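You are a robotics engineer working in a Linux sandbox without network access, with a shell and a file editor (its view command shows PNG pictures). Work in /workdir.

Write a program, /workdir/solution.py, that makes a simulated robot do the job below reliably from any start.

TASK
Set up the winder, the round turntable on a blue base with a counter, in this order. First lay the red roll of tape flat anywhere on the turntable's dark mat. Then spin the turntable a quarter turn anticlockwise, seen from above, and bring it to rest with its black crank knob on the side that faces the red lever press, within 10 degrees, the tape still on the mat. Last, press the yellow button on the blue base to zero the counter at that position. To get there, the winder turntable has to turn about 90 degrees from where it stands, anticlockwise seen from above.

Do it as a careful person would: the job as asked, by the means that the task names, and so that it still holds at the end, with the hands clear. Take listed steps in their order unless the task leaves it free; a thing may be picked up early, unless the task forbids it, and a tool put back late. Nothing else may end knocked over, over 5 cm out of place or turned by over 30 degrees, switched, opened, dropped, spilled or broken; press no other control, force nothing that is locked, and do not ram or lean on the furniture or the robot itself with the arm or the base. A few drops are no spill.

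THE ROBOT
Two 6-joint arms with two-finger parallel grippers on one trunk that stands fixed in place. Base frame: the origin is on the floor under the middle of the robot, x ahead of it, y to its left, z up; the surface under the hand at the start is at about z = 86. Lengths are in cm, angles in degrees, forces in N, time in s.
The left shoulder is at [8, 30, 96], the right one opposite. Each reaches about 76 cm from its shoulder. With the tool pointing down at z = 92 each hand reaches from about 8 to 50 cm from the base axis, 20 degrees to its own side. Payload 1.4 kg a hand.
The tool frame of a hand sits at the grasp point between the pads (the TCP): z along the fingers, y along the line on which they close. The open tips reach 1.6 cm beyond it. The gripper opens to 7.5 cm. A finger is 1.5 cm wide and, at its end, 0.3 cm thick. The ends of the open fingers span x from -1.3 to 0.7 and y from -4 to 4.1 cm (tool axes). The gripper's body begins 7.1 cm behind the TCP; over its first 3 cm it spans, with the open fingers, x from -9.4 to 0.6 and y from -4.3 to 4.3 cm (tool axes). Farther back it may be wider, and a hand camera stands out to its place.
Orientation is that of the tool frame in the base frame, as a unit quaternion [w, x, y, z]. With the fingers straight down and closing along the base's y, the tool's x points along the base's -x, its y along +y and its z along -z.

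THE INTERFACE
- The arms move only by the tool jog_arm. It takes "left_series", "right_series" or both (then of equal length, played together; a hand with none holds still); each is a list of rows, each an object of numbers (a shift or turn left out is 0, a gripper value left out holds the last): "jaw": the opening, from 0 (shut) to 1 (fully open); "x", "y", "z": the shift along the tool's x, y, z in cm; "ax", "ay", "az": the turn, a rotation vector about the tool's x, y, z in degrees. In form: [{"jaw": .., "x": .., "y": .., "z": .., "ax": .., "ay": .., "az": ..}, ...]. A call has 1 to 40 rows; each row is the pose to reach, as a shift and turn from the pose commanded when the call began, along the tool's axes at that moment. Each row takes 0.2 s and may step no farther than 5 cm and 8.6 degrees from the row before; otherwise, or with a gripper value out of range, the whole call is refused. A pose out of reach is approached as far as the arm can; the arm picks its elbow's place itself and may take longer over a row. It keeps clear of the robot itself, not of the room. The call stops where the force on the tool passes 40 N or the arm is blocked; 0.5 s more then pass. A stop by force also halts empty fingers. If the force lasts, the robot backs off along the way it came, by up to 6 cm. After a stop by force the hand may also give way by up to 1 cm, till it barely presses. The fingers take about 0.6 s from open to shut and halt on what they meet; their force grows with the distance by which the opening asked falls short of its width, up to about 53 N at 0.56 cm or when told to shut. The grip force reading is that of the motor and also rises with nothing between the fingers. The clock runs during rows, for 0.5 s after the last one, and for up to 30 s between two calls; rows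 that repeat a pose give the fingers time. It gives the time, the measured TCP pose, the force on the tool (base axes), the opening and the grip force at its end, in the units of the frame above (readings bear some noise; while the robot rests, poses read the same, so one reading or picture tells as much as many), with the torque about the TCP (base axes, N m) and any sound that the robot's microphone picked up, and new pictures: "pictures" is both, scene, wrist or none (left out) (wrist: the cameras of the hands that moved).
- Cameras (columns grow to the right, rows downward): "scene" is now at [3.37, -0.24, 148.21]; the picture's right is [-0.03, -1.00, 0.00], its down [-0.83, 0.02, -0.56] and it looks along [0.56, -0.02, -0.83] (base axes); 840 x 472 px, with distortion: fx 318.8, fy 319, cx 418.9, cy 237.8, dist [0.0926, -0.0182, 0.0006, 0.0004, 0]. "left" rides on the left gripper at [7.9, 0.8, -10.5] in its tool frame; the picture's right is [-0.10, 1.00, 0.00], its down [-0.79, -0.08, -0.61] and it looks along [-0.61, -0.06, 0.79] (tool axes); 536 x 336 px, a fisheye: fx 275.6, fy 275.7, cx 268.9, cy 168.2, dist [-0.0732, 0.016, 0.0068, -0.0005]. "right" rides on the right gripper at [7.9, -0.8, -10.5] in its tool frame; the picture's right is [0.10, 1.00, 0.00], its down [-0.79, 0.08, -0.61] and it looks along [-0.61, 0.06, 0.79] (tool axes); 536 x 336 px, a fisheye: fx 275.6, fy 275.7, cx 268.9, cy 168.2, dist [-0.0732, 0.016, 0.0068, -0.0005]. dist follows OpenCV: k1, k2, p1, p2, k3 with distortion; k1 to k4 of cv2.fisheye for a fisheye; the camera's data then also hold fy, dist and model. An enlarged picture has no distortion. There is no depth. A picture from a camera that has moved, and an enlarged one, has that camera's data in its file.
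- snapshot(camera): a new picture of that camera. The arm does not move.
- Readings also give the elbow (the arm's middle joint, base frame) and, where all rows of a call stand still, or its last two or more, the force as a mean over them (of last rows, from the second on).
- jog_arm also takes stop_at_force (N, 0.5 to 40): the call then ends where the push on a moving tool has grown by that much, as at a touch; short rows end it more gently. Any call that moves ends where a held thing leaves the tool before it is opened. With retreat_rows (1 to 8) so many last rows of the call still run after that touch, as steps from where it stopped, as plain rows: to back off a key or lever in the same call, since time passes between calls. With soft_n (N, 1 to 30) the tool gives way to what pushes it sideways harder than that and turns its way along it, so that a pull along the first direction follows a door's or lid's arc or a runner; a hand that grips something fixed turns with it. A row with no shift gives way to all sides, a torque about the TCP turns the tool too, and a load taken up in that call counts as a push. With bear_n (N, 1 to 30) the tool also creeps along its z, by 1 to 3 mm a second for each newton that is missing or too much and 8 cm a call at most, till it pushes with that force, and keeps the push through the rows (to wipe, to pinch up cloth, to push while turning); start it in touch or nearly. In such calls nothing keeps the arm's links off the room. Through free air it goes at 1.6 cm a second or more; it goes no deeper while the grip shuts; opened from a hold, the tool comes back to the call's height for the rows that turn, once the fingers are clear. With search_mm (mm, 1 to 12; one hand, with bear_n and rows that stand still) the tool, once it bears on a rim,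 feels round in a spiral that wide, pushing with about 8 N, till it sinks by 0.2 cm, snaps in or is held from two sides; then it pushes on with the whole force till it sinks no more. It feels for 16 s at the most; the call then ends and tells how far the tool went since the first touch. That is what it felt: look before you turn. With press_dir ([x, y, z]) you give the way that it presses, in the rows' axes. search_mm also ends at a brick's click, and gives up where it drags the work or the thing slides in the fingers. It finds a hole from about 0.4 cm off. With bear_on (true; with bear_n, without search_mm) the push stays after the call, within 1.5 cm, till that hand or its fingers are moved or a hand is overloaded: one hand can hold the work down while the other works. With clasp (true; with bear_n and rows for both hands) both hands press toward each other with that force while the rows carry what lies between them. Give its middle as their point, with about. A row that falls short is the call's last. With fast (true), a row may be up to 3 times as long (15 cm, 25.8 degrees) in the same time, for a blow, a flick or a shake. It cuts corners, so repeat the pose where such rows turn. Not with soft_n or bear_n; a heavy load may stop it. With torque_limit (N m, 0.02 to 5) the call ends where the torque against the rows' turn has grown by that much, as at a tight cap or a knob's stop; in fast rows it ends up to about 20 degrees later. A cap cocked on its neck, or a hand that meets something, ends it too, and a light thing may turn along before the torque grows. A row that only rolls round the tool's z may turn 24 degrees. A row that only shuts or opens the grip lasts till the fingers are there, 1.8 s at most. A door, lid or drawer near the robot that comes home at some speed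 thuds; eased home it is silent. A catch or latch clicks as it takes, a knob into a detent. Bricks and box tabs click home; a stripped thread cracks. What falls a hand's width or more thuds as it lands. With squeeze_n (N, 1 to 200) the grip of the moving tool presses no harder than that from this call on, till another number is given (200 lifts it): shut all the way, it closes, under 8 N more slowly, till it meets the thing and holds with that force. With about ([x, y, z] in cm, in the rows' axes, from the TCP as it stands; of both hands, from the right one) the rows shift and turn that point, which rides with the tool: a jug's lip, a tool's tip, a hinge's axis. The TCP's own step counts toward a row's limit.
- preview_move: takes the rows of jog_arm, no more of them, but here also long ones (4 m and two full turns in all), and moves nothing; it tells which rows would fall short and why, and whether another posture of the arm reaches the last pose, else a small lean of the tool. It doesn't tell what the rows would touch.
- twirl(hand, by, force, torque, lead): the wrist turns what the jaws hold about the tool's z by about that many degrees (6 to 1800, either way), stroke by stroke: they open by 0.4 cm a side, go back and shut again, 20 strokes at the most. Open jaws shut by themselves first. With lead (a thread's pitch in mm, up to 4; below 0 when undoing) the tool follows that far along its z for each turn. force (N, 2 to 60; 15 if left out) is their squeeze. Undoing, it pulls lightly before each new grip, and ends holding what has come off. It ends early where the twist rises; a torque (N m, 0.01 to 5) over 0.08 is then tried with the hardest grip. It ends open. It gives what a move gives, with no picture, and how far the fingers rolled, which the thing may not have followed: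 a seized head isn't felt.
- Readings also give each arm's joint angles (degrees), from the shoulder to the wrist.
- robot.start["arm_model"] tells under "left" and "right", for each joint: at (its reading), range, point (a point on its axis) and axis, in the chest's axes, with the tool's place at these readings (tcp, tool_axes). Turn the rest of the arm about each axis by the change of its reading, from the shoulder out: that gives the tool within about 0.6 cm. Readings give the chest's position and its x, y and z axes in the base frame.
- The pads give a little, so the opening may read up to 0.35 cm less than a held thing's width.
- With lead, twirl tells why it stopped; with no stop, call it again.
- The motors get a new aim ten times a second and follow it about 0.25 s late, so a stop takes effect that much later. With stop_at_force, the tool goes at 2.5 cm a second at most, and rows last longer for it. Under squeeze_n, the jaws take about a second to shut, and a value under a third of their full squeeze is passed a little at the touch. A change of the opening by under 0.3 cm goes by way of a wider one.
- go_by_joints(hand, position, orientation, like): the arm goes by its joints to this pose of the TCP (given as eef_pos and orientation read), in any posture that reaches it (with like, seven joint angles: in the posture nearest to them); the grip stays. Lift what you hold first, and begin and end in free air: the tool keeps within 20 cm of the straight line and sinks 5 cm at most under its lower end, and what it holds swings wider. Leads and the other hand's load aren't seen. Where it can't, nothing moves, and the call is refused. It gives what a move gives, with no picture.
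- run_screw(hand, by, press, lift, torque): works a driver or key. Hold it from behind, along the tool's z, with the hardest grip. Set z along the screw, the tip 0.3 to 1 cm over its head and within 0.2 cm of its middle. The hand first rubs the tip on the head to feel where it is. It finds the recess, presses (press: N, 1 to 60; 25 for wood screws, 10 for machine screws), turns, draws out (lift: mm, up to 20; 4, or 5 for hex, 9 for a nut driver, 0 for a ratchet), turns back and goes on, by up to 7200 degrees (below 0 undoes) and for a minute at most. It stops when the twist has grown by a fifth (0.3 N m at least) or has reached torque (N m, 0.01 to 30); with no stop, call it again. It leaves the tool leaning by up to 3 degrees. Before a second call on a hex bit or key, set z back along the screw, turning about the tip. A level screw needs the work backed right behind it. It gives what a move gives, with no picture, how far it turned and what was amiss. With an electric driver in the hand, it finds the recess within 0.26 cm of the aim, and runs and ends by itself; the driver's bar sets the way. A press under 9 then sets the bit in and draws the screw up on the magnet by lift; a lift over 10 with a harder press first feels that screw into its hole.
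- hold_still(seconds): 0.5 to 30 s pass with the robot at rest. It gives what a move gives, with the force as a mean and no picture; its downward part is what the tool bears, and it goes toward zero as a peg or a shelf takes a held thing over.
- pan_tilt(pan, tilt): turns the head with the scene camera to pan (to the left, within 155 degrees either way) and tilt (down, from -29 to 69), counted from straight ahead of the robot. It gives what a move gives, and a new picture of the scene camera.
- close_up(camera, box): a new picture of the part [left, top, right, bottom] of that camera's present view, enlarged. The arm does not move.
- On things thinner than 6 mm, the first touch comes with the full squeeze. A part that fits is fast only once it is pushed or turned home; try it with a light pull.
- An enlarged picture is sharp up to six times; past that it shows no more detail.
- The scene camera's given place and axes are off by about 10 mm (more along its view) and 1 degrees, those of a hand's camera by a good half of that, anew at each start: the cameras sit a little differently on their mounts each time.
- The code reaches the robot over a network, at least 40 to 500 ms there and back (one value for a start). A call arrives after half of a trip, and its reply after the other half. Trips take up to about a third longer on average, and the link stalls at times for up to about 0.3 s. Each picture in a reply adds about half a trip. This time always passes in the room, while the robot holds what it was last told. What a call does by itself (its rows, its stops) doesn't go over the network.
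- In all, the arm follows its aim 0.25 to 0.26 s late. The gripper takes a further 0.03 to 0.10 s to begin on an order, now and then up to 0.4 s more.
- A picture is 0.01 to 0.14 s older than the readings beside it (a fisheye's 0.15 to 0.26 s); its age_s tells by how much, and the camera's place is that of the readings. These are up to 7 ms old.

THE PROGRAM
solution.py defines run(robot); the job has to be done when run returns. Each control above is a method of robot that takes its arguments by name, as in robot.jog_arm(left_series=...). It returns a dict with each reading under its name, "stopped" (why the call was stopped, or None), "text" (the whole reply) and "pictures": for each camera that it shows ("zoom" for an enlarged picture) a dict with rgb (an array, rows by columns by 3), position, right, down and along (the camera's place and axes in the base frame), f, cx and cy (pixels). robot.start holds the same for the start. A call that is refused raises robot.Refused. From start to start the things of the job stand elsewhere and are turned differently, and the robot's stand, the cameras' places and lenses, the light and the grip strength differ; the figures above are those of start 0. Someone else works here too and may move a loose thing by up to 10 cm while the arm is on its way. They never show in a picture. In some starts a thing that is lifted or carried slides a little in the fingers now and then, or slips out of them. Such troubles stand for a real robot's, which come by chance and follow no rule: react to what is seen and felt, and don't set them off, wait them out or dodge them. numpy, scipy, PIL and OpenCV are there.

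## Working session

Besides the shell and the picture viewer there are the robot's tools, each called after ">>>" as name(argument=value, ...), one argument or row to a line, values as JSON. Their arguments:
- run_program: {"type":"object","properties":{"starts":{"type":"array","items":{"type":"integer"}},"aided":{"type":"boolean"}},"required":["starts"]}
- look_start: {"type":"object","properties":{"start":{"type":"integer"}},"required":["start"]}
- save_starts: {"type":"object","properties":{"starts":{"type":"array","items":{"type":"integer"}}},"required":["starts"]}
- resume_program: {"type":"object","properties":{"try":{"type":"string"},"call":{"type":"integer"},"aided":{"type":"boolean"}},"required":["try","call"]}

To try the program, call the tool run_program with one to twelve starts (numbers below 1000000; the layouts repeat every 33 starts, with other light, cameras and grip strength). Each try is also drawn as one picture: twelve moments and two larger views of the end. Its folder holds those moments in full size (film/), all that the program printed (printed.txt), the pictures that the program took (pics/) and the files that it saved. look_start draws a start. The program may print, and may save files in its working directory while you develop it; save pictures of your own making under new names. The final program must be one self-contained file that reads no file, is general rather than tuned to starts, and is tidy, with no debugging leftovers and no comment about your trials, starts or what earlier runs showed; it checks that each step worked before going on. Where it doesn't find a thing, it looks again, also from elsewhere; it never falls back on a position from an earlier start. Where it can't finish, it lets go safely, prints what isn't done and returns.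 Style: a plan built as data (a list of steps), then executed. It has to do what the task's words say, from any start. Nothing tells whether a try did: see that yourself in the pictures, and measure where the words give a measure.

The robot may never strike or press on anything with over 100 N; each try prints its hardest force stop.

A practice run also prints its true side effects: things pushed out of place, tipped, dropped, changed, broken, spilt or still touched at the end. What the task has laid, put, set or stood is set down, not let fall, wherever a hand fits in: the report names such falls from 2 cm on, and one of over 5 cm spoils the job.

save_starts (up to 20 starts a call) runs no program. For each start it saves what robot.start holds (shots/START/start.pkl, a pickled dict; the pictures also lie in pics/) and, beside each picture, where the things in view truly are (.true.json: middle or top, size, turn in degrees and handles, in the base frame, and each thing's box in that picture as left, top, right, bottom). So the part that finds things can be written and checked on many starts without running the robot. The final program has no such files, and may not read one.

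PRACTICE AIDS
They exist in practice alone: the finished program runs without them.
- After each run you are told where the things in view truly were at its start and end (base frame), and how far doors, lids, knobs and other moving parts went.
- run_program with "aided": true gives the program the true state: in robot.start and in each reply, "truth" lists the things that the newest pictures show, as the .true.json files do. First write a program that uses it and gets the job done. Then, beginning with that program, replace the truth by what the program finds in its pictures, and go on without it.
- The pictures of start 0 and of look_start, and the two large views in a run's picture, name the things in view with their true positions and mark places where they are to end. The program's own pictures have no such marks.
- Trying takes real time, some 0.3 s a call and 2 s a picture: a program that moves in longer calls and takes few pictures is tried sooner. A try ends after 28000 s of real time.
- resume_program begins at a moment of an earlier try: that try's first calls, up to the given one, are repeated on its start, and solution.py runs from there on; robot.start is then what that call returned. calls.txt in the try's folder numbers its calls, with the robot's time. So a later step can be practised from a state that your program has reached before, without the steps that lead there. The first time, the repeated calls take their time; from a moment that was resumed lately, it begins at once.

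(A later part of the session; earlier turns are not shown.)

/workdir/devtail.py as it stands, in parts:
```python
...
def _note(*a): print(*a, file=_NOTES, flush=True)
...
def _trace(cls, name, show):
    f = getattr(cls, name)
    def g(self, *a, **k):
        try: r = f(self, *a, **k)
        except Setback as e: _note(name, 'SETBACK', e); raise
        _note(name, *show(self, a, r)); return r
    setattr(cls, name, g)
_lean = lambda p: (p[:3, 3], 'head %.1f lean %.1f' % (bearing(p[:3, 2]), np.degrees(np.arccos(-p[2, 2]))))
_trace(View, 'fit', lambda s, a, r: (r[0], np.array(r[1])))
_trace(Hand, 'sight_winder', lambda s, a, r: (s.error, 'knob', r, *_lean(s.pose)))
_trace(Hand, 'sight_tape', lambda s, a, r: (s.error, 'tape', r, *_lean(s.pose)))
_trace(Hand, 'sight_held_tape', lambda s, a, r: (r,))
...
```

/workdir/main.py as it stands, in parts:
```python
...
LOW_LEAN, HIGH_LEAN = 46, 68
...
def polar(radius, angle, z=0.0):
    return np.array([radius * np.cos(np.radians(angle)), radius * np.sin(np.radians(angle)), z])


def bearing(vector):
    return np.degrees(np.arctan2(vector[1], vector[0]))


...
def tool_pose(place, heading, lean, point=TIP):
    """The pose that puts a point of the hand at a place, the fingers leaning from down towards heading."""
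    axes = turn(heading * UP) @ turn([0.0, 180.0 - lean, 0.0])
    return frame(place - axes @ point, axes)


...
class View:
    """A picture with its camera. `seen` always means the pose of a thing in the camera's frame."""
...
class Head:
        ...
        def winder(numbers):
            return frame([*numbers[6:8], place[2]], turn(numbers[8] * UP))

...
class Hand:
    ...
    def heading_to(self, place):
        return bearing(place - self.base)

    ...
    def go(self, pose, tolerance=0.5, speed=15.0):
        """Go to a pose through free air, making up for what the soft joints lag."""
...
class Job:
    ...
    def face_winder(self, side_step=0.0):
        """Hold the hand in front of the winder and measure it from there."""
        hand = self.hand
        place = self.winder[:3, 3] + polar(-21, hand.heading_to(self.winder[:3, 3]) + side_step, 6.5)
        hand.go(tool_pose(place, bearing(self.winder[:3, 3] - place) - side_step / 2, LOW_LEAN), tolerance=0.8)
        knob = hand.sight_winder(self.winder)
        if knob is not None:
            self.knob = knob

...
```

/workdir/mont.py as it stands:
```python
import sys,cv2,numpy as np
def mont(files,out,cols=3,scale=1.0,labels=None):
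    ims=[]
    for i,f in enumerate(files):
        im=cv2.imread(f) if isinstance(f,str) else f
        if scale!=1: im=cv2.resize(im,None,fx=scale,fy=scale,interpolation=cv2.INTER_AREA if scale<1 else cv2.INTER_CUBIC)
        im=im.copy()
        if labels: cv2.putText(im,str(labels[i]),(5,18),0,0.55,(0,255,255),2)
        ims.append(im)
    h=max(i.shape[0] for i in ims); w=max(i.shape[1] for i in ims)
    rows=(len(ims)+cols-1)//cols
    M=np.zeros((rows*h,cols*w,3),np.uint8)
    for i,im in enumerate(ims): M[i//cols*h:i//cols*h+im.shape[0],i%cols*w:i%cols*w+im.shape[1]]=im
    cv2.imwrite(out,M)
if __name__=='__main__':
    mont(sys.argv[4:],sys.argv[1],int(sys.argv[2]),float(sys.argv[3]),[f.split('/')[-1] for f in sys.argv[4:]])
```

```bash
cd /workdir && cat runs/006_start3/notes.txt | cut -c1-220; ls runs/006_start3/pics
```

```text
  #1 snapshot {'camera': 'left'}
fit [ 0.11  0.1  -0.5  -0.19  0.01 -0.01] [1. 1.]
  #2 2.7 l 8 [39.33, 30.19, 94.08] F [2.3, 0.1, -1.1] w 7.51 el 83.1 
  #3 5.4 l 10 [26.52, 35.43, 104.26] F [1.9, -1.6, 1.5] w 7.51 el 111.1 
  #4 snapshot {'camera': 'right'}
fit [ 0.75  0.55  0.22 -0.28 -0.12 -0.18] [1. 1.]
  #5 8.3 r 9 [39.33, -30.2, 94.04] F [0.2, 0.7, -2.1] w 7.51 el 83.2 
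  #6 11.0 r 10 [26.37, -35.5, 104.19] F [2.6, 1.0, 1.0] w 7.51 el 111.3 
  #7 pan_tilt {'pan': 0, 'tilt': 48}
  #8 close_up {'camera': 'scene', 'box': [384, 134, 532, 250]}
fit [ 0.01  0.66  0.73  0.69 -0.55  0.52 75.41 -9.04  1.55] [0.97]
fit [ 0.01  0.73  0.81  0.76 -0.59  0.55 75.47 -8.98 -1.19] [0.97 1.  ]
fit [179.99] [0.49]
fit [ 0.45 -0.15 -0.53  0.14 -0.29  0.16] [1. 1.]
fit [1.36 0.74 0.02 0.27 7.08 0.31] [0.28 0.69]
fit [ 0.09 -0.28 -0.09 -0.46 -3.77 -4.29] [0.21 0.06]
fit [ 0.48  0.37  0.31  0.92 -2.05  2.48] [0.29 0.  ]
fit [ 1.43  0.21 -0.11 -1.69  0.3   2.62] [0.2  0.24]
fit [ 0.6  -0.27  0.07 -7.43  0.29 -1.46] [0.21 0.25]
fit [0.64 0.42 0.07 1.15 0.92 0.2 ] [0.24 0.25]
fit [ 1.38  1.33  0.07 -3.8  -7.15 -1.35] [0.38 0.19]
fit [ 1.41 -1.49  0.31 -0.94 -2.69 -0.15] [0.2 0. ]
fit [ 2.09 -1.59  0.34 -0.36 -2.66  0.29] [0.42 0.  ]
fit [ 1.07 -1.51  0.22  1.14 -2.18  5.89] [0.17 0.12]
fit [ 1.63 -0.64  0.28 -5.15  2.82  2.45] [0.36 0.06]
fit [  1.79   0.63   0.26 -22.14   0.32  -2.03] [0.48 0.5 ]
fit [ 1.29 -1.1   0.3  -0.08  0.03 -0.33] [0.35 0.  ]
fit [ 1.37 -1.68  0.34  1.06  1.73 -0.61] [0.26 0.  ]
fit [ 0.36 -1.43  0.23 -4.5  -3.77 -0.  ] [0.23 0.56]
fit [ 0.93 -1.56  0.19  0.1   6.39  0.98] [0.22 0.25]
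fit [ 1.59 -0.52  0.11 -0.24  0.43  2.27] [0.12 0.44]
fit [ 1.01 -1.58  0.02 -2.12  0.8   4.48] [0.27 0.19]
fit [ 0.97 -1.42  0.28 -2.71 -0.13 -2.08] [0.21 0.25]
fit [ 1.26 -0.32  0.17  0.57  0.28 -0.94] [0.26 0.12]
fit [ 1.12 -0.71  0.19  1.36  2.44  0.22] [0.26 0.  ]
inspect (array([75.47, -8.98, 91.3 ]), np.float64(-1.2)) knob 179.98652217613946 goal 269.9865221761395 Tape(place=array([42.67, -2.81, 86.42]), axis=array([-0.01, -0.  ,  1.  ])) [-32.92   5.49  -4.88]
  #9 14.8 r 3 [26.36, -35.5, 104.18] F [1.6, 0.6, 1.9] w 7.51 el 111.3 
  #10 18.7 r 16 [37.16, -6.4, 92.81] F [-2.8, -0.8, -0.6] w 7.51 el 126.1 
  #11 20.0 r 3 [38.09, -5.95, 93.41] F [-2.5, -1.7, -0.9] w 7.51 el 124.5 
  #12 snapshot {'camera': 'right'}
fit [-0.01  0.   -0.42  0.22  1.08 -0.49 47.32  0.09] [0.25 0.32]
fit [-0.   -0.01  0.65 -0.93 -2.33  1.54 44.77 -1.17] [1. 1.]
sight_tape [-0.   -0.01  0.65 -0.93 -2.33  1.54] tape [44.77 -1.17 86.95] [38.31 -5.38 94.38] head 38.4 lean 48.6
  #13 22.7 r 8 [41.96, -3.55, 90.03] F [-3.3, -2.1, 0.2] w 7.51 el 115.8 
  #14 24.1 r 3 [42.1, -3.67, 90.11] F [-2.3, -0.9, 1.0] w 7.51 el 115.6 
  #15 25.4 r 3 [42.23, -3.62, 90.09] F [0.5, 0.8, 0.8] w 7.51 el 115.9 
  #16 26.7 r 3 [42.0, -3.86, 89.7] F [0.0, -0.1, 0.5] w 7.51 el 116.3 
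  #17 snapshot {'camera': 'right'}
fit [-0.08 -0.07 -1.54  0.04 -8.59 -0.19 59.41 11.41] [0.52 0.52]
fit [ 0.   -0.01  0.53 -1.11 -2.52  1.47 44.65 -1.21] [0.99 1.  ]
sight_tape [ 0.   -0.01  0.53 -1.11 -2.52  1.47] tape [44.65 -1.21 86.95] [42.22 -3.2  90.58] head 36.2 lean 46.3
  #18 29.2 r 7 [43.46, -2.7, 87.09] F [-2.0, -2.2, 0.8] w 7.51 el 112.7 
  #19 30.8 r 4 [43.93, -2.34, 87.08] F [-2.2, -1.3, 0.6] w 7.51 el 112.4 
lower [44.07 -1.64 87.78] head 36.7 lean 46.0 miss [0.12 0.04 0.2 ] tip [44.76 -1.17 86.44]
  #20 33.1 r 3 [44.14, -2.14, 87.19] F [-1.6, -1.3, 1.3] w 6.12 el 112.3 
  #21 35.2 r 7 [43.86, -2.37, 90.11] F [0.0, 0.4, -2.1] w 6.12 el 108.0 
  #22 36.8 r 4 [44.1, -2.1, 91.74] F [1.2, 0.5, -1.2] w 6.12 el 106.7 
  #23 39.9 r 12 [56.52, -21.06, 99.53] F [-5.6, 0.0, -2.4] w 6.12 el 82.0 
  #24 41.2 r 3 [56.53, -20.99, 98.46] F [-3.7, -0.7, -0.7] w 6.12 el 81.0 
  #25 snapshot {'camera': 'right'}
fit [-2.88 -1.51  0.49  1.24 -2.27  3.21] [0.55 1.  ]
fit [-2.88 -1.51  0.49  1.24 -2.28  3.21] [0.55 1.  ]
fit [-2.88 -1.51  0.49  1.24 -2.28  3.21] [0.55 1.  ]
fit [-2.88 -1.51  0.49  1.24 -2.28  3.21] [0.55 1.  ]
fit [ 2.48 -1.32  1.25 -3.34  6.34  5.83] [0.38 0.68]
fit [ 0.99 -1.21  1.1  -2.03  3.68  4.27] [0.09 1.  ]
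sight_winder SETBACK the right camera does not show the winder clearly
  #26 44.2 r 6 [49.45, -24.28, 98.93] F [3.7, 0.5, 0.9] w 6.12 el 99.9 
  #27 47.8 r 14 [25.48, -35.76, 103.06] F [1.7, 0.2, 0.8] w 6.12 el 113.4 
  #28 pan_tilt {'pan': 0, 'tilt': 48}
  #29 close_up {'camera': 'scene', 'box': [382, 135, 533, 251]}
fit [-0.    0.67  0.74  0.68 -0.56  0.51 75.41 -9.02 -1.82] [0.97]
fit [ 0.    0.73  0.81  0.75 -0.59  0.53 75.47 -8.98 -1.18] [0.97 1.  ]
fit [180.03] [0.47]
fit [1.36 0.69 0.02 0.32 7.06 0.3 ] [0.28 0.69]
fit [ 0.08 -0.28 -0.09 -0.49 -3.91 -4.23] [0.21 0.06]
fit [ 0.49  0.35  0.31  0.9  -2.03  2.45] [0.29 0.  ]
fit [ 1.3   0.34 -0.17 -2.7   0.65  4.81] [0.2  0.18]
fit [ 0.72 -0.15 -0.   -4.52  0.13  1.76] [0.25 0.19]
fit [0.64 0.36 0.07 1.94 1.48 0.84] [0.24 0.31]
fit [ 1.37  1.41  0.12 -3.72 -6.78 -1.43] [0.35 0.19]
  #30 pan_tilt {'pan': 25, 'tilt': 42}
  #31 pan_tilt {'pan': -25, 'tilt': 42}
fit [0.99 0.71 0.29 6.31 8.85 0.5 ] [0.31 0.69]
fit [ 0.76  0.99  0.08 -0.23 -0.85 -7.43] [0.22 0.07]
fit [ 0.79  0.96  0.04  4.09 -5.85 -0.27] [0.26 0.  ]
fit [ 0.79  0.5  -0.14 -3.96  2.08 12.84] [0.21 0.29]
fit [ 0.38  0.24  0.1  -9.23  0.87 -2.07] [0.26 0.16]
fit [ 0.63  0.33  0.04  2.39  1.53 -1.2 ] [0.23 0.35]
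fit [  1.19   1.06   0.18  -6.16 -11.59   2.39] [0.24 0.17]
  #32 pan_tilt {'pan': 0, 'tilt': 62}
fit [ 1.27  0.13  0.04  2.74  8.13 -0.46] [0.33 0.75]
fit [ 0.74  0.7   0.14  0.01 -4.99 -6.94] [0.34 0.06]
fit [ 0.38 -0.15  0.1   0.49 -0.71  0.43] [0.27 0.  ]
fit [ 0.72  0.04  0.01 -8.92  5.54  5.38] [0.21 0.17]
fit [ 0.5   0.53  0.   -4.99  1.06  3.27] [0.26 0.12]
fit [0.43 0.16 0.11 3.58 3.14 0.02] [0.32 0.31]
fit [ 0.79  0.5   0.09 -3.02 -5.79 -0.53] [0.24 0.12]
  #33 58.2 l 11 [18.93, 45.71, 103.28] F [0.6, -1.3, -2.0] w 7.51 el 112.7 
  #34 61.1 r 11 [18.18, -45.33, 102.81] F [-0.2, 3.0, -2.6] w 6.12 el 113.3 
  #35 pan_tilt {'pan': 0, 'tilt': 48}
fit [-0.16  0.3   0.3  10.99  6.28 -1.37] [0.34 0.18]
fit [ 0.27 -0.73  0.18 -0.02  9.1  -1.33] [0.2 0. ]
fit [ 0.29 -0.62  0.25  4.98 -6.81  7.  ] [0.27 0.04]
fit [ 0.61 -0.5   0.15  3.02 -2.74  7.74] [0.21 0.  ]
fit [ 0.12 -0.43 -0.03 -2.93 -0.35 11.13] [0.28 0.  ]
fit [-0.17 -0.14  0.04 -7.94 -5.54 -8.49] [0.34 0.  ]
fit [ 0.15 -0.5   0.09  3.03  5.37  5.9 ] [0.26 0.  ]
fit [ 0.46 -1.21  0.25 -3.73 -2.74 -0.29] [0.27 0.5 ]
fit [ 0.11  0.64 -0.05 -0.9   4.04 -0.11] [0.33 0.  ]
fit [-0.14  0.35 -0.08 -0.33 -3.65  1.12] [0.46 0.  ]
fit [-0.17  0.5  -0.07 -0.56  1.36 -2.13] [0.38 0.  ]
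fit [-0.5   0.93 -0.08 -1.21  0.67 -1.1 ] [0.19 0.  ]
fit [-0.56  1.45 -0.21 -1.69 -0.22  4.17] [0.3 0. ]
fit [-0.51  0.96 -0.34 -2.62 -1.37 -1.5 ] [0.36 0.  ]
fit [ 0.26  0.49 -0.26 -1.4  -1.87  3.29] [0.38 0.  ]
  #36 pan_tilt {'pan': 25, 'tilt': 42}
  #37 pan_tilt {'pan': -25, 'tilt': 42}
fit [1.   0.55 0.32 6.67 8.56 0.24] [0.29 0.7 ]
fit [ 0.77  0.96  0.08  0.   -0.1  -7.83] [0.22 0.04]
fit [ 0.8   0.96  0.02  4.16 -6.99  1.27] [0.26 0.  ]
fit [ 0.9   0.59 -0.12 -3.62  3.17  7.5 ] [0.17 0.29]
fit [ 0.43  0.21  0.07 -8.37  0.59 -4.14] [0.27 0.12]
fit [ 0.79  0.44 -0.05  1.9   1.26 -1.68] [0.2  0.28]
fit [  1.18   1.07   0.21  -5.64 -10.38   2.54] [0.26 0.17]
fit [ 0.35  0.91 -0.06 -1.58  4.24  0.45] [0.43 0.  ]
fit [ 0.09  0.71 -0.1  -0.22 -4.11  1.37] [0.45 0.  ]
fit [ 0.09  0.83 -0.03  0.03  0.36 -2.42] [0.38 0.  ]
fit [-0.16  1.43 -0.19 -0.84  0.63  2.02] [0.26 0.06]
fit [ 0.04  2.08 -0.25 -5.85 -0.49  3.23] [0.45 0.  ]
fit [-0.38  1.45 -0.22 -1.78 -1.14 -2.24] [0.41 0.  ]
fit [ 0.2   0.86 -0.29 -1.02 -1.97  1.5 ] [0.35 0.  ]
fit [ 1.42 -1.61  0.19 10.22 13.11 -0.05] [0.67 0.44]
fit [  0.09   1.28  -0.19  -0.04 -16.06  -1.47] [0.5 0.5]
fit [-0.19  1.33 -0.19  1.53 -1.15 -0.77] [0.25 0.38]
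fit [-1.42  1.68 -0.32 -0.07 -0.15  3.14] [0.23 0.12]
fit [-1.58  1.13 -0.15  2.4   0.04  2.91] [0.28 0.25]
fit [-1.69  0.83 -0.09 -2.4  -1.34  4.25] [0.31 0.25]
fit [-1.09  0.67 -0.13 -1.93 -3.7  -1.63] [0.36 0.38]
  #38 pan_tilt {'pan': 0, 'tilt': 62}
inspect (array([75.47, -8.98, 91.3 ]), np.float64(-1.2)) knob 180.02760264648384 goal 269.9865221761395 None [-32.92   5.49  -4.88]
  #39 pan_tilt {'pan': 0, 'tilt': 48}
  #40 close_up {'camera': 'scene', 'box': [383, 136, 533, 251]}
fit [-0.    0.67  0.73  0.69 -0.57  0.52 75.44 -9.01  3.3 ] [0.97]
fit [ 0.    0.73  0.8   0.75 -0.6   0.54 75.48 -8.96 -1.17] [0.97 1.  ]
fit [179.97] [0.49]
fit [-0.17 -0.02  0.15 11.42  6.7   0.47] [0.33 0.15]
fit [ 0.29 -0.91  0.18 -0.39  7.43 -1.07] [0.2 0. ]
fit [ 0.48 -0.73  0.23  1.98 -4.12  4.03] [0.21 0.08]
fit [ 0.43 -0.85  0.13  5.47 -2.04  2.19] [0.17 0.  ]
fit [ 0.15 -0.65 -0.   -1.55 -0.1   9.71] [0.25 0.  ]
fit [-0.24 -0.32 -0.01 -9.86 -6.51 -7.38] [0.3 0. ]
fit [ 0.11 -0.71  0.08  2.23  4.35  6.33] [0.24 0.  ]
fit [ 1.18  0.5   0.16 -0.31  7.53  0.6 ] [0.32 0.75]
fit [ 1.12  0.63  0.05 -0.12 -5.8  -7.09] [0.32 0.06]
fit [ 0.38  0.27  0.33  0.92 -2.26  2.7 ] [0.29 0.06]
fit [ 1.32  0.08 -0.18 -2.59  0.91  4.32] [0.23 0.18]
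fit [ 0.5   0.93  0.17 -5.17  0.1  -2.48] [0.28 0.19]
fit [ 0.72  0.02  0.05 -0.12  0.   -2.15] [0.24 0.31]
fit [ 1.35  1.43  0.13 -4.08 -7.25 -0.87] [0.31 0.31]
  #41 pan_tilt {'pan': 25, 'tilt': 42}
  #42 pan_tilt {'pan': -25, 'tilt': 42}
fit [1.13 0.7  0.34 5.37 8.36 0.01] [0.29 0.72]
fit [ -0.14   0.78  -0.09  -0.6  -11.18   7.  ] [0.15 0.37]
fit [ 0.82  1.01  0.07  3.36 -5.41  1.84] [0.25 0.  ]
fit [ 1.01  0.67 -0.1  -3.84  3.1   7.8 ] [0.17 0.29]
fit [ 0.54  0.29  0.1  -8.76  0.54 -3.55] [0.27 0.16]
fit [ 0.77  0.42  0.05  1.21  0.79 -2.72] [0.22 0.28]
fit [  1.2    1.07   0.25  -6.27 -10.58   1.97] [0.28 0.13]
fit [ 0.76  0.8   0.03 -0.6   2.86  0.42] [0.43 0.  ]
fit [ 0.46  0.51 -0.07 -0.08 -5.    1.19] [0.5 0. ]
fit [ 0.44  0.71  0.02  0.14  0.03 -3.73] [0.43 0.  ]
fit [ 0.11  1.38 -0.13 -1.28  0.51  0.14] [0.37 0.  ]
fit [ 0.76  2.05 -0.15 -7.77 -0.93  1.33] [0.45 0.06]
fit [ 0.14  1.31 -0.17 -2.57 -1.62 -2.87] [0.41 0.  ]
fit [ 0.57  0.66 -0.16 -1.15 -1.67  2.31] [0.39 0.  ]
fit [ 0.61 -2.    0.19 14.44 14.9   1.24] [0.57 0.5 ]
fit [  0.21   1.18  -0.28  -0.04 -13.57  -2.16] [0.55 0.38]
fit [-0.02  1.31 -0.17  1.72 -1.35 -1.93] [0.2  0.44]
fit [-1.27  1.85 -0.34 -2.55  1.39  1.65] [0.23 0.31]
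fit [-1.45  1.08 -0.13  1.93  0.04  3.25] [0.28 0.25]
fit [-1.52  0.53 -0.04 -2.19 -1.18  4.33] [0.31 0.31]
fit [-0.95  0.68 -0.1  -1.98 -3.74 -1.23] [0.36 0.31]
  #43 pan_tilt {'pan': 0, 'tilt': 62}
fit [ 0.39 -1.46  0.14 -1.03 -0.15  2.7 ] [0.16 0.12]
fit [ 0.72 -0.16 -0.02  3.14 -4.59  8.65] [0.19 0.09]
fit [ 0.73 -0.97  0.15  3.89 -2.51  6.88] [0.25 0.12]
fit [  0.7   -0.3    0.38 -11.     0.06  14.33] [0.58 0.  ]
fit [  0.68  -0.19   0.49  -8.76  -5.29 -10.51] [0.59 0.  ]
fit [ 0.55 -1.08 -0.07  0.15  0.24 -9.69] [0.25 0.03]
fit [ 1.22  0.18 -0.03  1.21  8.3   0.06] [0.27 0.81]
fit [ 0.54 -0.1   0.12  0.09 -2.16 -7.5 ] [0.29 0.12]
fit [ 0.35  0.5   0.21  1.31 -2.59 -0.13] [0.33 0.  ]
fit [ 0.76  0.11  0.03 -7.45  5.19  2.74] [0.19 0.22]
fit [ 0.38  0.15  0.03 -5.97  0.96  2.16] [0.3  0.19]
fit [0.39 0.1  0.11 0.3  1.23 1.09] [0.32 0.25]
fit [ 1.04  0.91  0.01 -3.8  -6.89 -1.61] [0.24 0.12]
fit [ 0.53 -0.68  0.48 -1.75 -7.82 -0.19] [0.21 0.38]
fit [ 0.7  -1.58  0.39 -0.09  1.34 -3.29] [0.29 0.11]
fit [ 1.39 -0.57  0.44 -5.55  9.64  1.1 ] [0.24 0.25]
fit [ 1.18 -1.51  0.17 -3.27  1.57  4.09] [0.27 0.19]
fit [ 1.2  -1.28  0.18  1.17  0.02 -0.26] [0.25 0.25]
fit [ 1.29 -0.88  0.19 -0.59 -0.73 -1.35] [0.23 0.  ]
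fit [ 0.95 -1.23  0.29  0.26  0.37  1.18] [0.26 0.  ]
  #44 77.6 l 3 [19.28, 46.11, 103.59] F [-1.5, -0.6, -2.4] w 7.51 el 112.0 
  #45 79.0 r 3 [18.55, -45.86, 103.03] F [0.2, 0.5, -1.0] w 6.12 el 112.6 
  #46 pan_tilt {'pan': 0, 'tilt': 48}
fit [-0.3  -0.59 -0.02 11.55  6.99  0.1 ] [0.3  0.09]
fit [ 0.44 -1.22  0.27  0.06  8.03 -4.38] [0.32 0.  ]
fit [ 0.69 -1.11  0.25  5.55 -8.82 -0.49] [0.31 0.04]
fit [ 0.7  -1.01  0.2   3.06 -2.49  9.13] [0.24 0.  ]
fit [ -0.44  -0.85  -0.17 -12.7   -1.48  18.03] [0.3 0. ]
fit [-0.32 -0.81  0.04 -7.3  -6.21 -7.64] [0.29 0.  ]
fit [ 0.03 -1.11  0.08  0.58  2.21  7.81] [0.26 0.  ]
fit [ 0.11  0.91 -0.06 -1.91  3.12 -0.12] [0.33 0.  ]
fit [-0.16  0.69 -0.1   0.15 -3.32  1.03] [0.42 0.  ]
fit [-0.04  0.76 -0.1   0.06  0.25 -2.33] [0.38 0.  ]
fit [-0.64  1.25 -0.07 -0.59  0.42 -0.94] [0.24 0.06]
fit [-0.46  1.67 -0.31 -2.16 -0.3   3.43] [0.3 0. ]
fit [-0.52  1.23 -0.29 -2.27 -1.55 -2.12] [0.32 0.  ]
fit [-0.13  0.69 -0.39 -1.35 -2.4   0.86] [0.35 0.  ]
fit [ 0.41 -1.52  0.28 -6.45 -4.93 -0.04] [0.31 0.56]
  #47 pan_tilt {'pan': 25, 'tilt': 42}
  #48 pan_tilt {'pan': -25, 'tilt': 42}
fit [1.1  0.65 0.25 6.48 9.02 0.41] [0.27 0.66]
fit [ 0.73  0.99  0.1   0.07  0.2  -8.87] [0.2  0.04]
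fit [ 0.71  0.89  0.08  2.95 -4.7  -0.3 ] [0.26 0.  ]
fit [ 0.9   0.58 -0.12 -3.67  3.26  7.5 ] [0.15 0.29]
fit [ 0.45  0.2   0.07 -8.72  0.87 -3.22] [0.26 0.08]
fit [ 0.78  0.41 -0.03  2.52  1.57 -1.46] [0.2  0.28]
fit [  1.18   1.07   0.22  -5.62 -10.35   2.5 ] [0.26 0.17]
fit [-0.51 -1.77  0.14  9.21  5.97 -0.26] [0.45 0.06]
fit [  0.16   1.08  -0.22   0.05 -13.45  -2.51] [0.41 0.38]
fit [-0.21  1.59 -0.21  1.23 -0.55 -0.59] [0.25 0.38]
fit [-1.22  1.66 -0.32 -2.83  1.67  1.29] [0.23 0.19]
fit [-1.45  1.07 -0.14  2.24 -0.01  2.9 ] [0.32 0.25]
fit [-1.59  0.33 -0.05 -1.27 -0.52  4.2 ] [0.35 0.31]
fit [-0.95  0.59 -0.08 -2.24 -4.24 -1.52] [0.4  0.31]
  #49 pan_tilt {'pan': 0, 'tilt': 62}
fit [1.21 0.08 0.02 2.05 7.18 0.14] [0.3  0.81]
fit [ 0.68  0.78  0.13  0.07 -2.62 -4.77] [0.35 0.06]
fit [ 0.31 -0.01  0.25 -0.03 -0.08 -0.72] [0.24 0.  ]
fit [ 0.93  0.58 -0.07 -4.86  2.34  6.11] [0.21 0.17]
fit [ 0.52 -0.12  0.03 -6.06  1.    1.96] [0.3  0.19]
fit [ 0.52  0.41  0.08  0.41  1.12 -0.45] [0.25 0.31]
fit [ 1.17  0.95  0.03 -3.85 -6.96 -1.1 ] [0.28 0.12]
fit [ 0.39  0.92 -0.03  0.63  4.89  0.06] [0.48 0.  ]
fit [-0.02  0.5  -0.17 -0.18 -6.73  1.22] [0.41 0.  ]
fit [ 0.03  0.75 -0.15  1.78 -2.53 -2.63] [0.43 0.  ]
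fit [-0.89  1.25 -0.13  0.04  0.08 -1.6 ] [0.27 0.19]
fit [-0.63  1.51 -0.24 -1.64 -0.09  3.92] [0.3 0. ]
fit [-0.88  1.08 -0.21 -2.76 -1.26 -0.01] [0.34 0.  ]
fit [-0.52  0.49 -0.27 -0.65 -1.78 -1.7 ] [0.23 0.  ]
inspect (array([75.47, -8.98, 91.3 ]), np.float64(-1.2)) knob 179.97069892386156 goal 269.9865221761395 None [-32.92   5.49  -4.88]
  #50 pan_tilt {'pan': 0, 'tilt': 48}
  #51 close_up {'camera': 'scene', 'box': [383, 135, 533, 251]}
fit [ 0.    0.66  0.72  0.68 -0.58  0.51 75.42 -8.99 -4.69] [0.97]
fit [ 0.    0.74  0.82  0.76 -0.59  0.54 75.47 -8.96 -1.17] [0.97 1.  ]
fit [180.02] [0.49]
fit [-0.26 -0.65  0.07  9.08  5.75  0.84] [0.28 0.09]
fit [ 0.43 -1.23  0.28 -0.49  5.42 -6.28] [0.3 0. ]
fit [ 0.81 -1.16  0.2   3.92 -6.6  -2.01] [0.27 0.04]
fit [ 0.66 -1.1   0.19  4.41 -1.21  7.06] [0.22 0.  ]
fit [ -0.38  -0.89  -0.09 -10.66   0.21  17.68] [0.3 0. ]
fit [-0.28 -0.87  0.06 -6.33 -5.58 -8.01] [0.25 0.  ]
fit [-0.01 -1.11  0.09 -0.23  1.03  6.33] [0.28 0.  ]
  #52 pan_tilt {'pan': 25, 'tilt': 42}
  #53 pan_tilt {'pan': -25, 'tilt': 42}
fit [1.09 0.62 0.31 5.59 8.78 0.35] [0.27 0.72]
fit [ 0.07  0.81  0.06 -0.16 -4.56  0.02] [0.1 0.1]
fit [ 0.82  0.88  0.06  3.54 -5.68  0.1 ] [0.26 0.  ]
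fit [ 0.82  0.64 -0.05 -6.34  3.6   8.08] [0.21 0.24]
fit [ 0.51  0.18  0.07 -8.31  0.65 -4.31] [0.27 0.12]
fit [ 0.73  0.42  0.04  1.51  0.98 -0.62] [0.25 0.29]
fit [  1.18   0.96   0.25  -6.98 -11.72   2.72] [0.3  0.17]
fit [ 1.56 -1.57  0.11 11.07 12.68  0.11] [0.67 0.44]
fit [  0.08   1.21  -0.24   0.07 -13.65  -3.02] [0.45 0.44]
fit [-0.19  1.36 -0.19  2.07 -2.48 -2.12] [0.25 0.44]
fit [-1.29  1.89 -0.36 -2.41  1.39  1.17] [0.23 0.25]
fit [-1.55  1.01 -0.1   2.93  0.11  3.15] [0.32 0.19]
fit [-1.56  0.76 -0.07 -2.25 -1.24  3.94] [0.31 0.31]
fit [-1.01  0.75 -0.11 -2.16 -4.09 -1.41] [0.36 0.38]
  #54 pan_tilt {'pan': 0, 'tilt': 62}
fit [ 1.31  0.2  -0.01  2.98  7.67 -0.39] [0.3  0.75]
fit [ 0.53  0.62  0.25  0.44 -1.49 -5.05] [0.34 0.06]
fit [ 0.39  0.11  0.17  0.91 -2.03  2.34] [0.3 0. ]
fit [ 0.9   0.42 -0.08 -5.72  3.18  5.76] [0.21 0.17]
fit [ 0.5  -0.18  0.02 -6.23  1.12  2.71] [0.32 0.19]
fit [0.49 0.37 0.09 1.09 1.57 0.27] [0.25 0.25]
fit [ 1.18  0.94  0.03 -3.9  -7.07 -1.23] [0.28 0.12]
  #55 94.8 l 3 [19.49, 46.15, 103.83] F [-0.2, 0.8, 0.2] w 7.51 el 111.9 
  #56 96.1 r 3 [18.65, -45.8, 103.09] F [-0.5, -1.3, -1.0] w 6.12 el 112.5 
  #57 pan_tilt {'pan': 0, 'tilt': 48}
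fit [-0.37 -0.6  -0.02 12.67  6.83 -0.26] [0.3  0.09]
fit [ 0.5  -1.26  0.27 -0.24  5.44 -3.91] [0.32 0.  ]
fit [ 0.71 -1.19  0.24  4.11 -7.42 -0.64] [0.27 0.04]
fit [ 0.71 -1.09  0.19  2.85 -2.29  8.35] [0.22 0.  ]
fit [ -0.51  -0.91  -0.17 -12.38  -0.64  16.59] [0.32 0.  ]
fit [-0.41 -0.84  0.01 -8.34 -7.43 -7.9 ] [0.29 0.  ]
fit [-0.01 -1.17  0.09  0.25  1.76  7.  ] [0.26 0.  ]
fit [1.24 0.81 0.09 1.76 7.59 0.02] [0.24 0.75]
fit [-0.74 -0.37 -0.09 -0.32 -3.86  1.65] [0.21 0.38]
fit [ 0.39  0.56  0.37  1.15 -2.6   3.22] [0.32 0.  ]
fit [ 1.2   0.64 -0.06 -2.6   0.58  3.78] [0.23 0.29]
fit [ 0.57  0.31  0.06 -5.28  0.28 -0.49] [0.21 0.19]
fit [ 0.63  0.19  0.06 -0.52  0.23  1.44] [0.24 0.31]
fit [ 1.34  1.45  0.1  -4.14 -7.26 -0.86] [0.27 0.31]
  #58 pan_tilt {'pan': 25, 'tilt': 42}
  #59 pan_tilt {'pan': -25, 'tilt': 42}
fit [1.15 0.62 0.3  4.15 8.45 0.09] [0.27 0.69]
fit [-0.33  0.55 -0.06 -0.59 -8.72  5.78] [0.13 0.33]
fit [ 0.74  1.09  0.06  2.45 -3.33  3.56] [0.25 0.03]
fit [ 0.93  0.61 -0.05 -4.66  2.64  7.9 ] [0.19 0.25]
fit [ 0.66  0.25  0.02 -8.12  0.91 -2.99] [0.27 0.16]
fit [ 0.72  0.35  0.1   0.62  0.56 -0.75] [0.23 0.39]
fit [  1.1    1.     0.25  -6.52 -11.27   2.19] [0.24 0.22]
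fit [ 0.48  0.95 -0.04 -1.5   3.94  0.43] [0.43 0.  ]
fit [ 0.16  0.74 -0.07 -0.11 -4.06  0.5 ] [0.45 0.  ]
fit [ 0.24  0.88 -0.02  0.37 -0.24 -3.27] [0.38 0.  ]
fit [-0.13  1.43 -0.19  0.04  0.34  0.21] [0.26 0.06]
fit [ 0.28  2.38 -0.22 -7.34 -0.2  -0.59] [0.5  0.06]
fit [-0.24  1.49 -0.2  -2.38 -1.28 -1.95] [0.36 0.  ]
fit [ 0.24  0.8  -0.24 -1.21 -2.33  1.53] [0.3 0. ]
fit [ 1.7  -1.35  0.13 10.35 13.66 -0.11] [0.67 0.56]
fit [ -0.06   1.43  -0.21   0.13 -12.8   -3.51] [0.45 0.44]
fit [-0.26  1.43 -0.19  2.65 -2.62 -2.89] [0.3  0.44]
fit [-1.36  1.84 -0.35 -2.42  1.34  1.44] [0.23 0.25]
fit [-1.58  1.2  -0.17  1.15 -0.04  2.94] [0.24 0.19]
fit [-1.62  0.64 -0.07 -2.11 -1.1   4.48] [0.31 0.31]
fit [-1.05  0.77 -0.11 -2.24 -4.13 -1.08] [0.4  0.31]
inspect (array([75.47, -8.98, 91.3 ]), np.float64(-1.2)) knob 180.0173384698727 goal 269.9865221761395 Tape(place=array([ 56.22, -94.83,  87.08]), axis=array([ 0.23, -0.18,  0.96])) [-17.49 -86.25  -4.22]
000_left.json
000_left.png
000_right.json
000_right.png
000_scene.json
000_scene.png
001_left.json
001_left.png
005_right.json
005_right.png
009_scene.json
009_scene.png
010_zoom.json
010_zoom.png
015_right.json
015_right.png
021_right.json
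021_right.png
032_right.json
032_right.png
036_scene.json
036_scene.png
037_zoom.json
037_zoom.png
038_scene.json
038_scene.png
039_scene.json
039_scene.png
040_scene.json
040_scene.png
044_scene.json
044_scene.png
045_scene.json
045_scene.png
046_scene.json
046_scene.png
047_scene.json
047_scene.png
048_scene.json
048_scene.png
049_zoom.json
049_zoom.png
050_scene.json
050_scene.png
051_scene.json
051_scene.png
052_scene.json
052_scene.png
055_scene.json
055_scene.png
056_scene.json
056_scene.png
057_scene.json
057_scene.png
058_scene.json
058_scene.png
059_scene.json
059_scene.png
060_zoom.json
060_zoom.png
061_scene.json
061_scene.png
062_scene.json
062_scene.png
063_scene.json
063_scene.png
066_scene.json
066_scene.png
067_scene.json
067_scene.png
068_scene.json
068_scene.png
```

View /workdir/runs/006_start3/film.png

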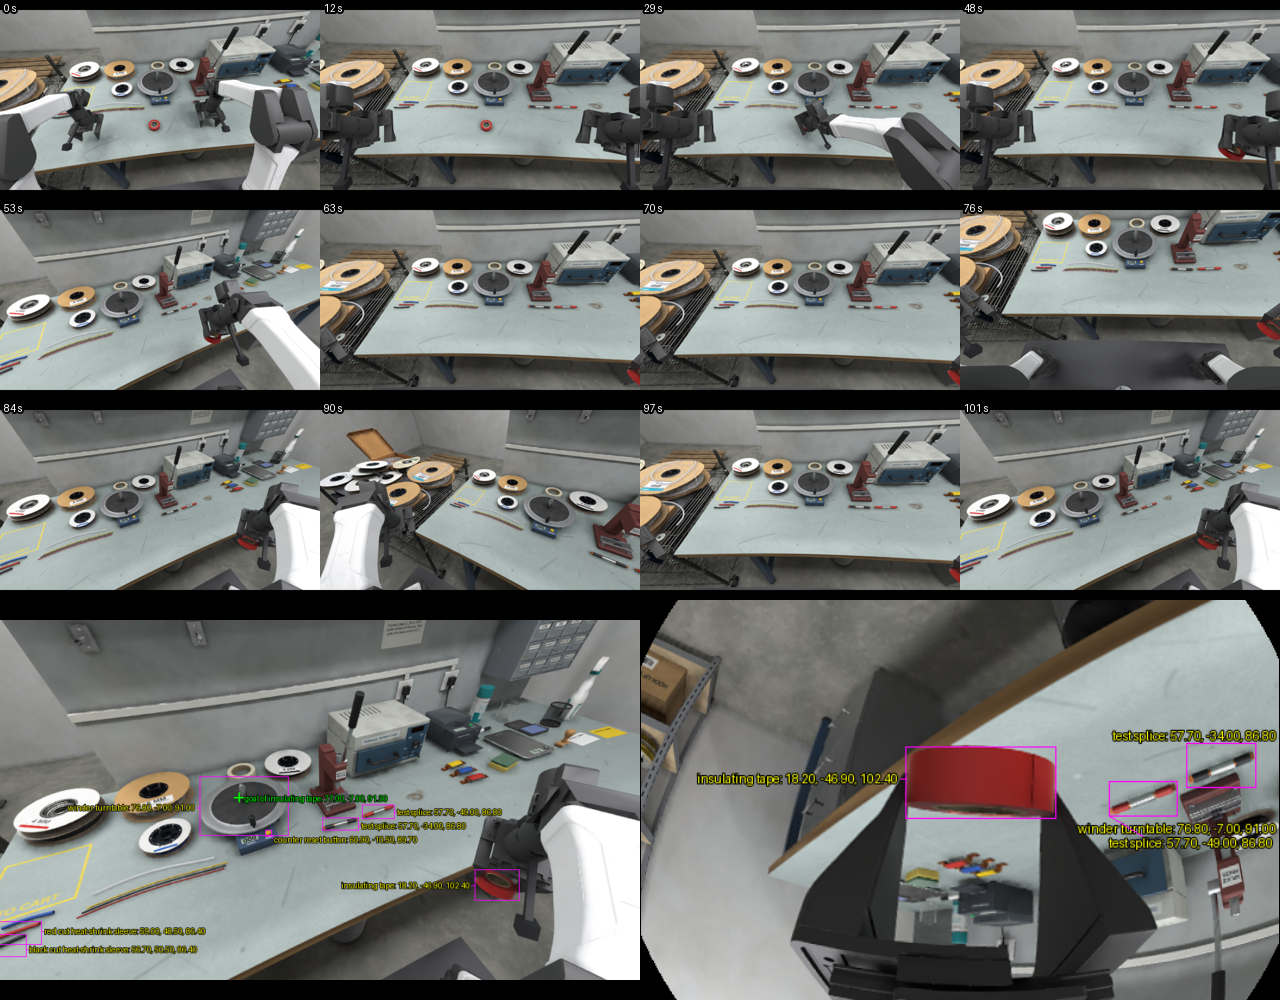

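```bash
cd /workdir && python mont.py v/a.png 2 1.3 runs/006_start3/pics/{015_right,021_right,032_right}.png && python mont.py v/b.png 1 1 runs/006_start3/pics/010_zoom.png
```

```text
(no output)
```

View /workdir/v/a.png

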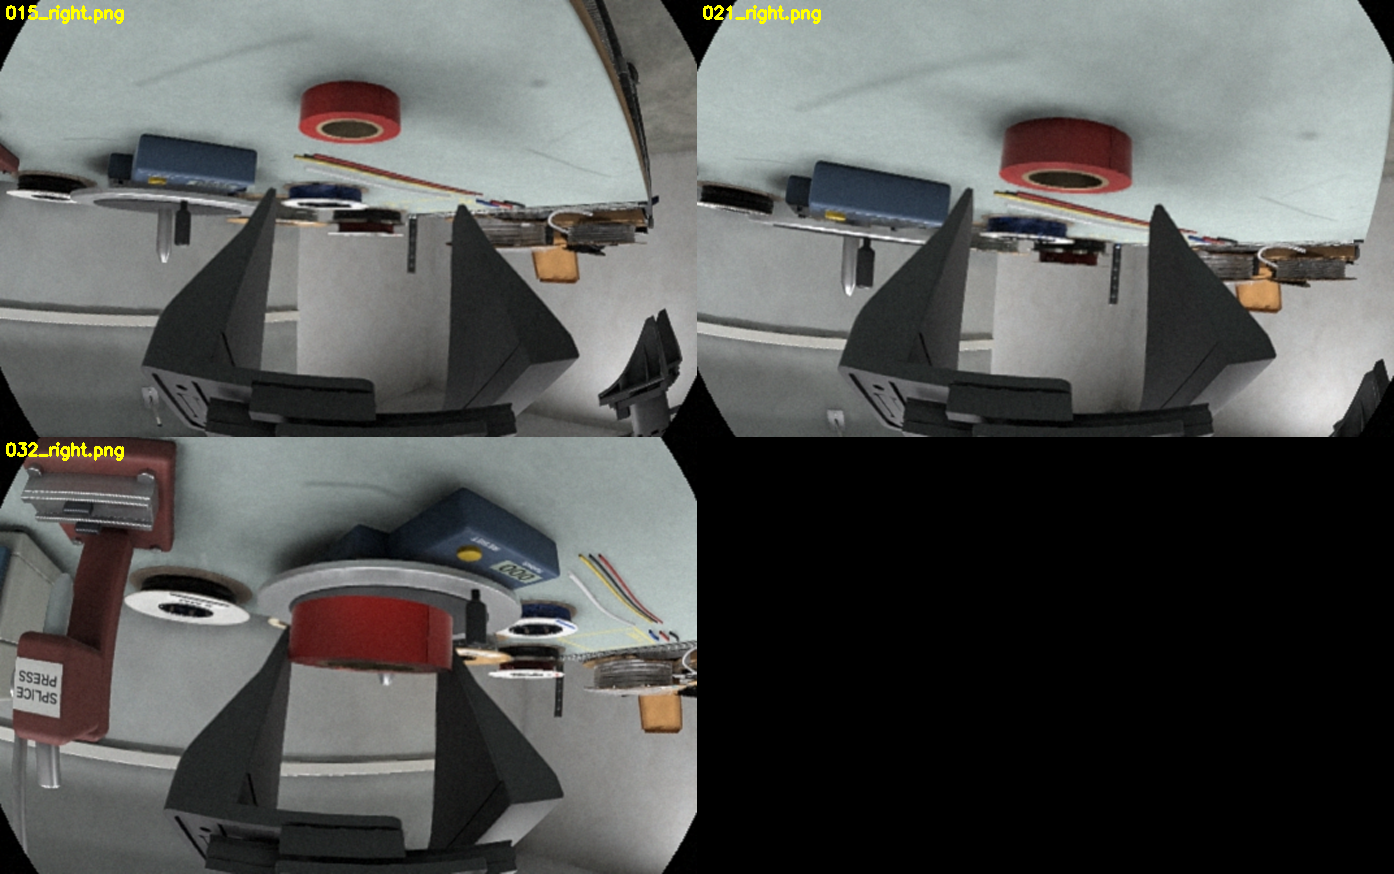

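View /workdir/v/b.png

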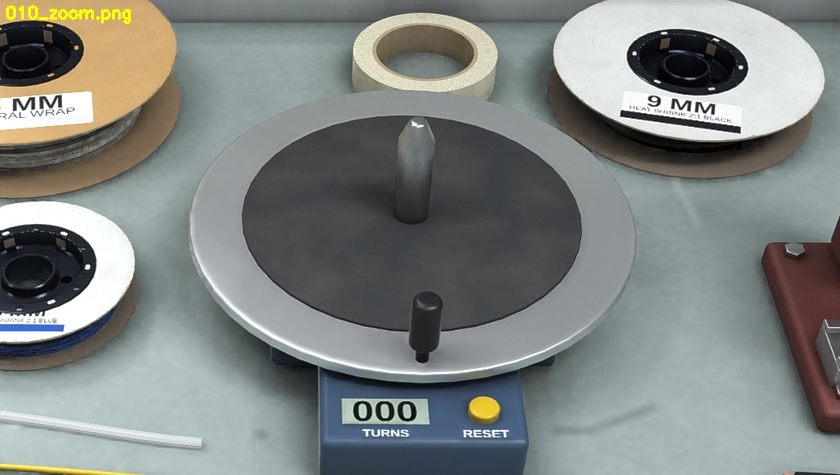

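```bash
cd /workdir && python - <<'E'
s=open('main.py').read()
s=s.replace("""polar(-21, hand.heading_to(self.winder[:3, 3]) + side_step, 6.5)
        hand.go(tool_pose(place, bearing(self.winder[:3, 3] - place) - side_step / 2, LOW_LEAN), tolerance=0.8)""","""polar(-17, hand.heading_to(self.winder[:3, 3]) + side_step, 11.0)
        hand.go(tool_pose(place, bearing(self.winder[:3, 3] - place) - side_step / 2, 60), tolerance=0.8)""")
open('main.py','w').write(s)
s=open('devtail.py').read()
s=s.replace("_trace(View, 'fit', lambda s, a, r: (r[0], np.array(r[1])))","""_FITS = []
_fit = View.fit
def _fit2(self, *a, **k):
    r = _fit(self, *a, **k); _FITS.append(r); return r
View.fit = _fit2
def _best(n):
    c = [f for f in _FITS if len(f[0]) == n]; 
    return np.array(max(c, key=lambda f: sum(f[1]))[1]) if c else None""")
s=s.replace("""        try: r = f(self, *a, **k)
        except Setback as e: _note(name, 'SETBACK', e); raise""","""        _FITS.clear()
        try: r = f(self, *a, **k)
        except Setback as e: _note(name, 'SETBACK', e, _best(6), _best(8)); raise""")
s=s.replace("(s.error, 'knob', r, *_lean(s.pose))","(s.error, _best(6), 'knob', r, _best(1), *_lean(s.pose))").replace("(s.error, 'tape', r, *_lean(s.pose))","(s.error, _best(8), 'tape', r, *_lean(s.pose))")
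open('devtail.py','w').write(s)
E
cat main.py devtail.py > solution.py
```

```text
(no output)
```

>>> run_program(
  starts=[3],
)

```text
start 3: the program ran to its end; ended at 116 s after 63 calls; force stops 0; side effects: tape on the floor; tape was dropped, not set down; insulating tape was let fall 100 cm into its place; picture: runs/007_start3/film.png
truly, at the start (base frame, cm): insulating tape middle [43.7, -1.6, 86.9], turned -83.0 degrees; winder mat top [77.0, -7.0, 91.3], turned -90.0 degrees; winder turntable middle [76.8, -7.0, 91.0], turned to 0.0 degrees (shut 0.0, open 360.0); counter reset button middle [60.9, -10.5, 89.7], slid to -0.0 (shut 0.0, open 0.3); test splice middle [57.7, -34.0, 86.8], turned -94.0 degrees; red cut wire middle [57.3, 20.5, 86.2]; black cut wire middle [58.2, 19.8, 86.2]; yellow cut wire middle [59.1, 19.1, 86.2]; cut length of spiral wrap middle [62.9, 20.5, 86.3]; test splice middle [57.7, -49.0, 86.8], turned -89.0 degrees; black cut heat-shrink sleeve middle [56.7, 50.5, 86.4]; red cut heat-shrink sleeve middle [59.0, 48.5, 86.4]; press ram middle [66.5, -37.0, 101.5], slid to -0.0 (shut 0.0, open 3.8); blue tubing reel middle [74.5, 18.0, 87.4], turned -90.0 degrees; press lever middle [66.8, -40.6, 114.0], turned to -0.0 degrees (shut 0.0, open 70.0)
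truly, at the end (base frame, cm): insulating tape middle [15.1, -43.0, 0.9], turned -168.0 degrees; winder mat top [77.0, -7.0, 91.3], turned -90.0 degrees; winder turntable middle [76.8, -7.0, 91.0], turned to 0.0 degrees (shut 0.0, open 360.0); counter reset button middle [60.9, -10.5, 89.7], slid to -0.0 (shut 0.0, open 0.3); black cut heat-shrink sleeve middle [56.7, 50.5, 86.4]; test splice middle [57.7, -49.0, 86.8], turned -89.0 degrees; red cut heat-shrink sleeve middle [59.0, 48.5, 86.4]; test splice middle [57.7, -34.0, 86.8], turned -94.0 degrees
truly, parts that move: winder turntable turns from 0 (shut) to 360 (open) degrees: 0 at the start, 0 to 0 on the way, 0 at the end; counter reset button slides from 0 (shut) to 3 (open) mm: -0 at the start, -0 to -0 on the way, -0 at the end; press ram slides from 0 (shut) to 38 (open) mm: -0 at the start, -0 to -0 on the way, -0 at the end; press lever turns from 0 (shut) to 70 (open) degrees: -0 at the start, -0 to -0 on the way, -0 at the end
While trying to lay the tape flat on the mat: the right camera does not show the winder clearly.
While trying to lay the tape flat on the mat: the tape is nowhere to be seen.
While trying to lay the tape flat on the mat: the right hand stays 28.3 cm short of its goal.
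Not done: lay the tape flat on the mat; turn the knob a quarter turn, to the press; press the yellow button.
```

```bash
cd /workdir; cat runs/007_start3/notes.txt | cut -c1-200 | sed -n 8,36p; ls runs/007_start3/pics | grep right.png; python mont.py v/a.png 1 2 $(ls runs/007_start3/pics/*right.png | sed -n 5p)
```

```text
  #8 close_up {'camera': 'scene', 'box': [380, 135, 529, 250]}
inspect (array([75.47, -8.97, 91.3 ]), np.float64(-1.2)) knob 179.95593916890616 goal 269.9559391689062 Tape(place=array([42.68, -2.78, 86.42]), axis=array([-0.  , -0.01,  1.  ])) [-32.91   5.51  -4.8
  #9 14.8 r 3 [26.36, -35.48, 104.14] F [1.4, 1.3, 1.2] w 7.51 el 111.3 
  #10 19.0 r 16 [37.69, -6.32, 93.21] F [-1.9, -2.5, -2.0] w 7.51 el 125.6 
  #11 snapshot {'camera': 'right'}
sight_tape [-0.   -0.    0.85 -0.73 -2.06  1.52] [1. 1.] tape [45.37  6.32 86.95] [37.93 -5.79 94.34] head 37.3 lean 48.1
  #12 21.3 r 6 [41.09, 2.02, 92.48] F [-3.3, -3.8, -1.3] w 7.51 el 105.1 
  #13 snapshot {'camera': 'right'}
sight_tape [ 0.   -0.    0.52 -0.69 -2.37  1.55] [1. 1.] tape [45.51  6.03 86.95] [41.3   2.61 93.31] head 43.1 lean 46.5
  #14 23.6 r 6 [42.49, 3.18, 89.68] F [-2.6, -2.5, 0.3] w 7.51 el 102.2 
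  #15 24.9 r 3 [42.84, 3.26, 90.04] F [-4.1, -2.7, 0.1] w 7.51 el 101.6 
  #16 snapshot {'camera': 'right'}
sight_tape [ 0.    0.    0.5  -0.56 -2.32  1.7 ] [1. 1.] tape [45.76  5.76 86.95] [43.08  3.83 90.81] head 42.4 lean 46.0
  #17 27.5 r 7 [44.92, 4.71, 87.48] F [-3.8, -2.5, 0.5] w 7.51 el 97.1 
  #18 29.0 r 4 [45.16, 4.83, 87.22] F [-1.5, -1.8, 0.2] w 7.51 el 97.0 
lower [45.22  5.28 87.78] head 42.0 lean 46.0 miss [0.18 0.17 0.29] tip [45.95  5.94 86.54]
  #19 31.3 r 3 [45.23, 4.86, 87.1] F [-1.9, -1.3, 0.0] w 6.12 el 96.8 
  #20 33.5 r 7 [45.11, 4.66, 90.32] F [-1.6, 0.8, -2.9] w 6.12 el 91.9 
  #21 35.0 r 4 [45.23, 4.85, 91.59] F [0.3, 0.6, -2.5] w 6.12 el 91.0 
  #22 38.7 r 15 [59.64, -18.79, 103.69] F [-5.0, 0.0, -2.9] w 6.12 el 83.7 
  #23 40.0 r 3 [59.69, -18.83, 103.13] F [-0.8, 0.0, 1.6] w 6.12 el 83.6 
  #24 snapshot {'camera': 'right'}
sight_winder SETBACK the right camera does not show the winder clearly [0.87 0.  ] None
  #25 43.0 r 6 [52.89, -22.25, 103.44] F [3.9, 1.6, 1.1] w 6.12 el 101.8 
  #26 46.8 r 15 [25.53, -35.7, 102.96] F [1.7, 0.6, 0.4] w 6.12 el 113.4 
  #27 pan_tilt {'pan': 0, 'tilt': 48}
  #28 close_up {'camera': 'scene', 'box': [379, 136, 529, 251]}
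  #29 pan_tilt {'pan': 25, 'tilt': 42}
  #30 pan_tilt {'pan': -25, 'tilt': 42}
000_right.png
005_right.png
014_right.png
016_right.png
020_right.png
030_right.png
```

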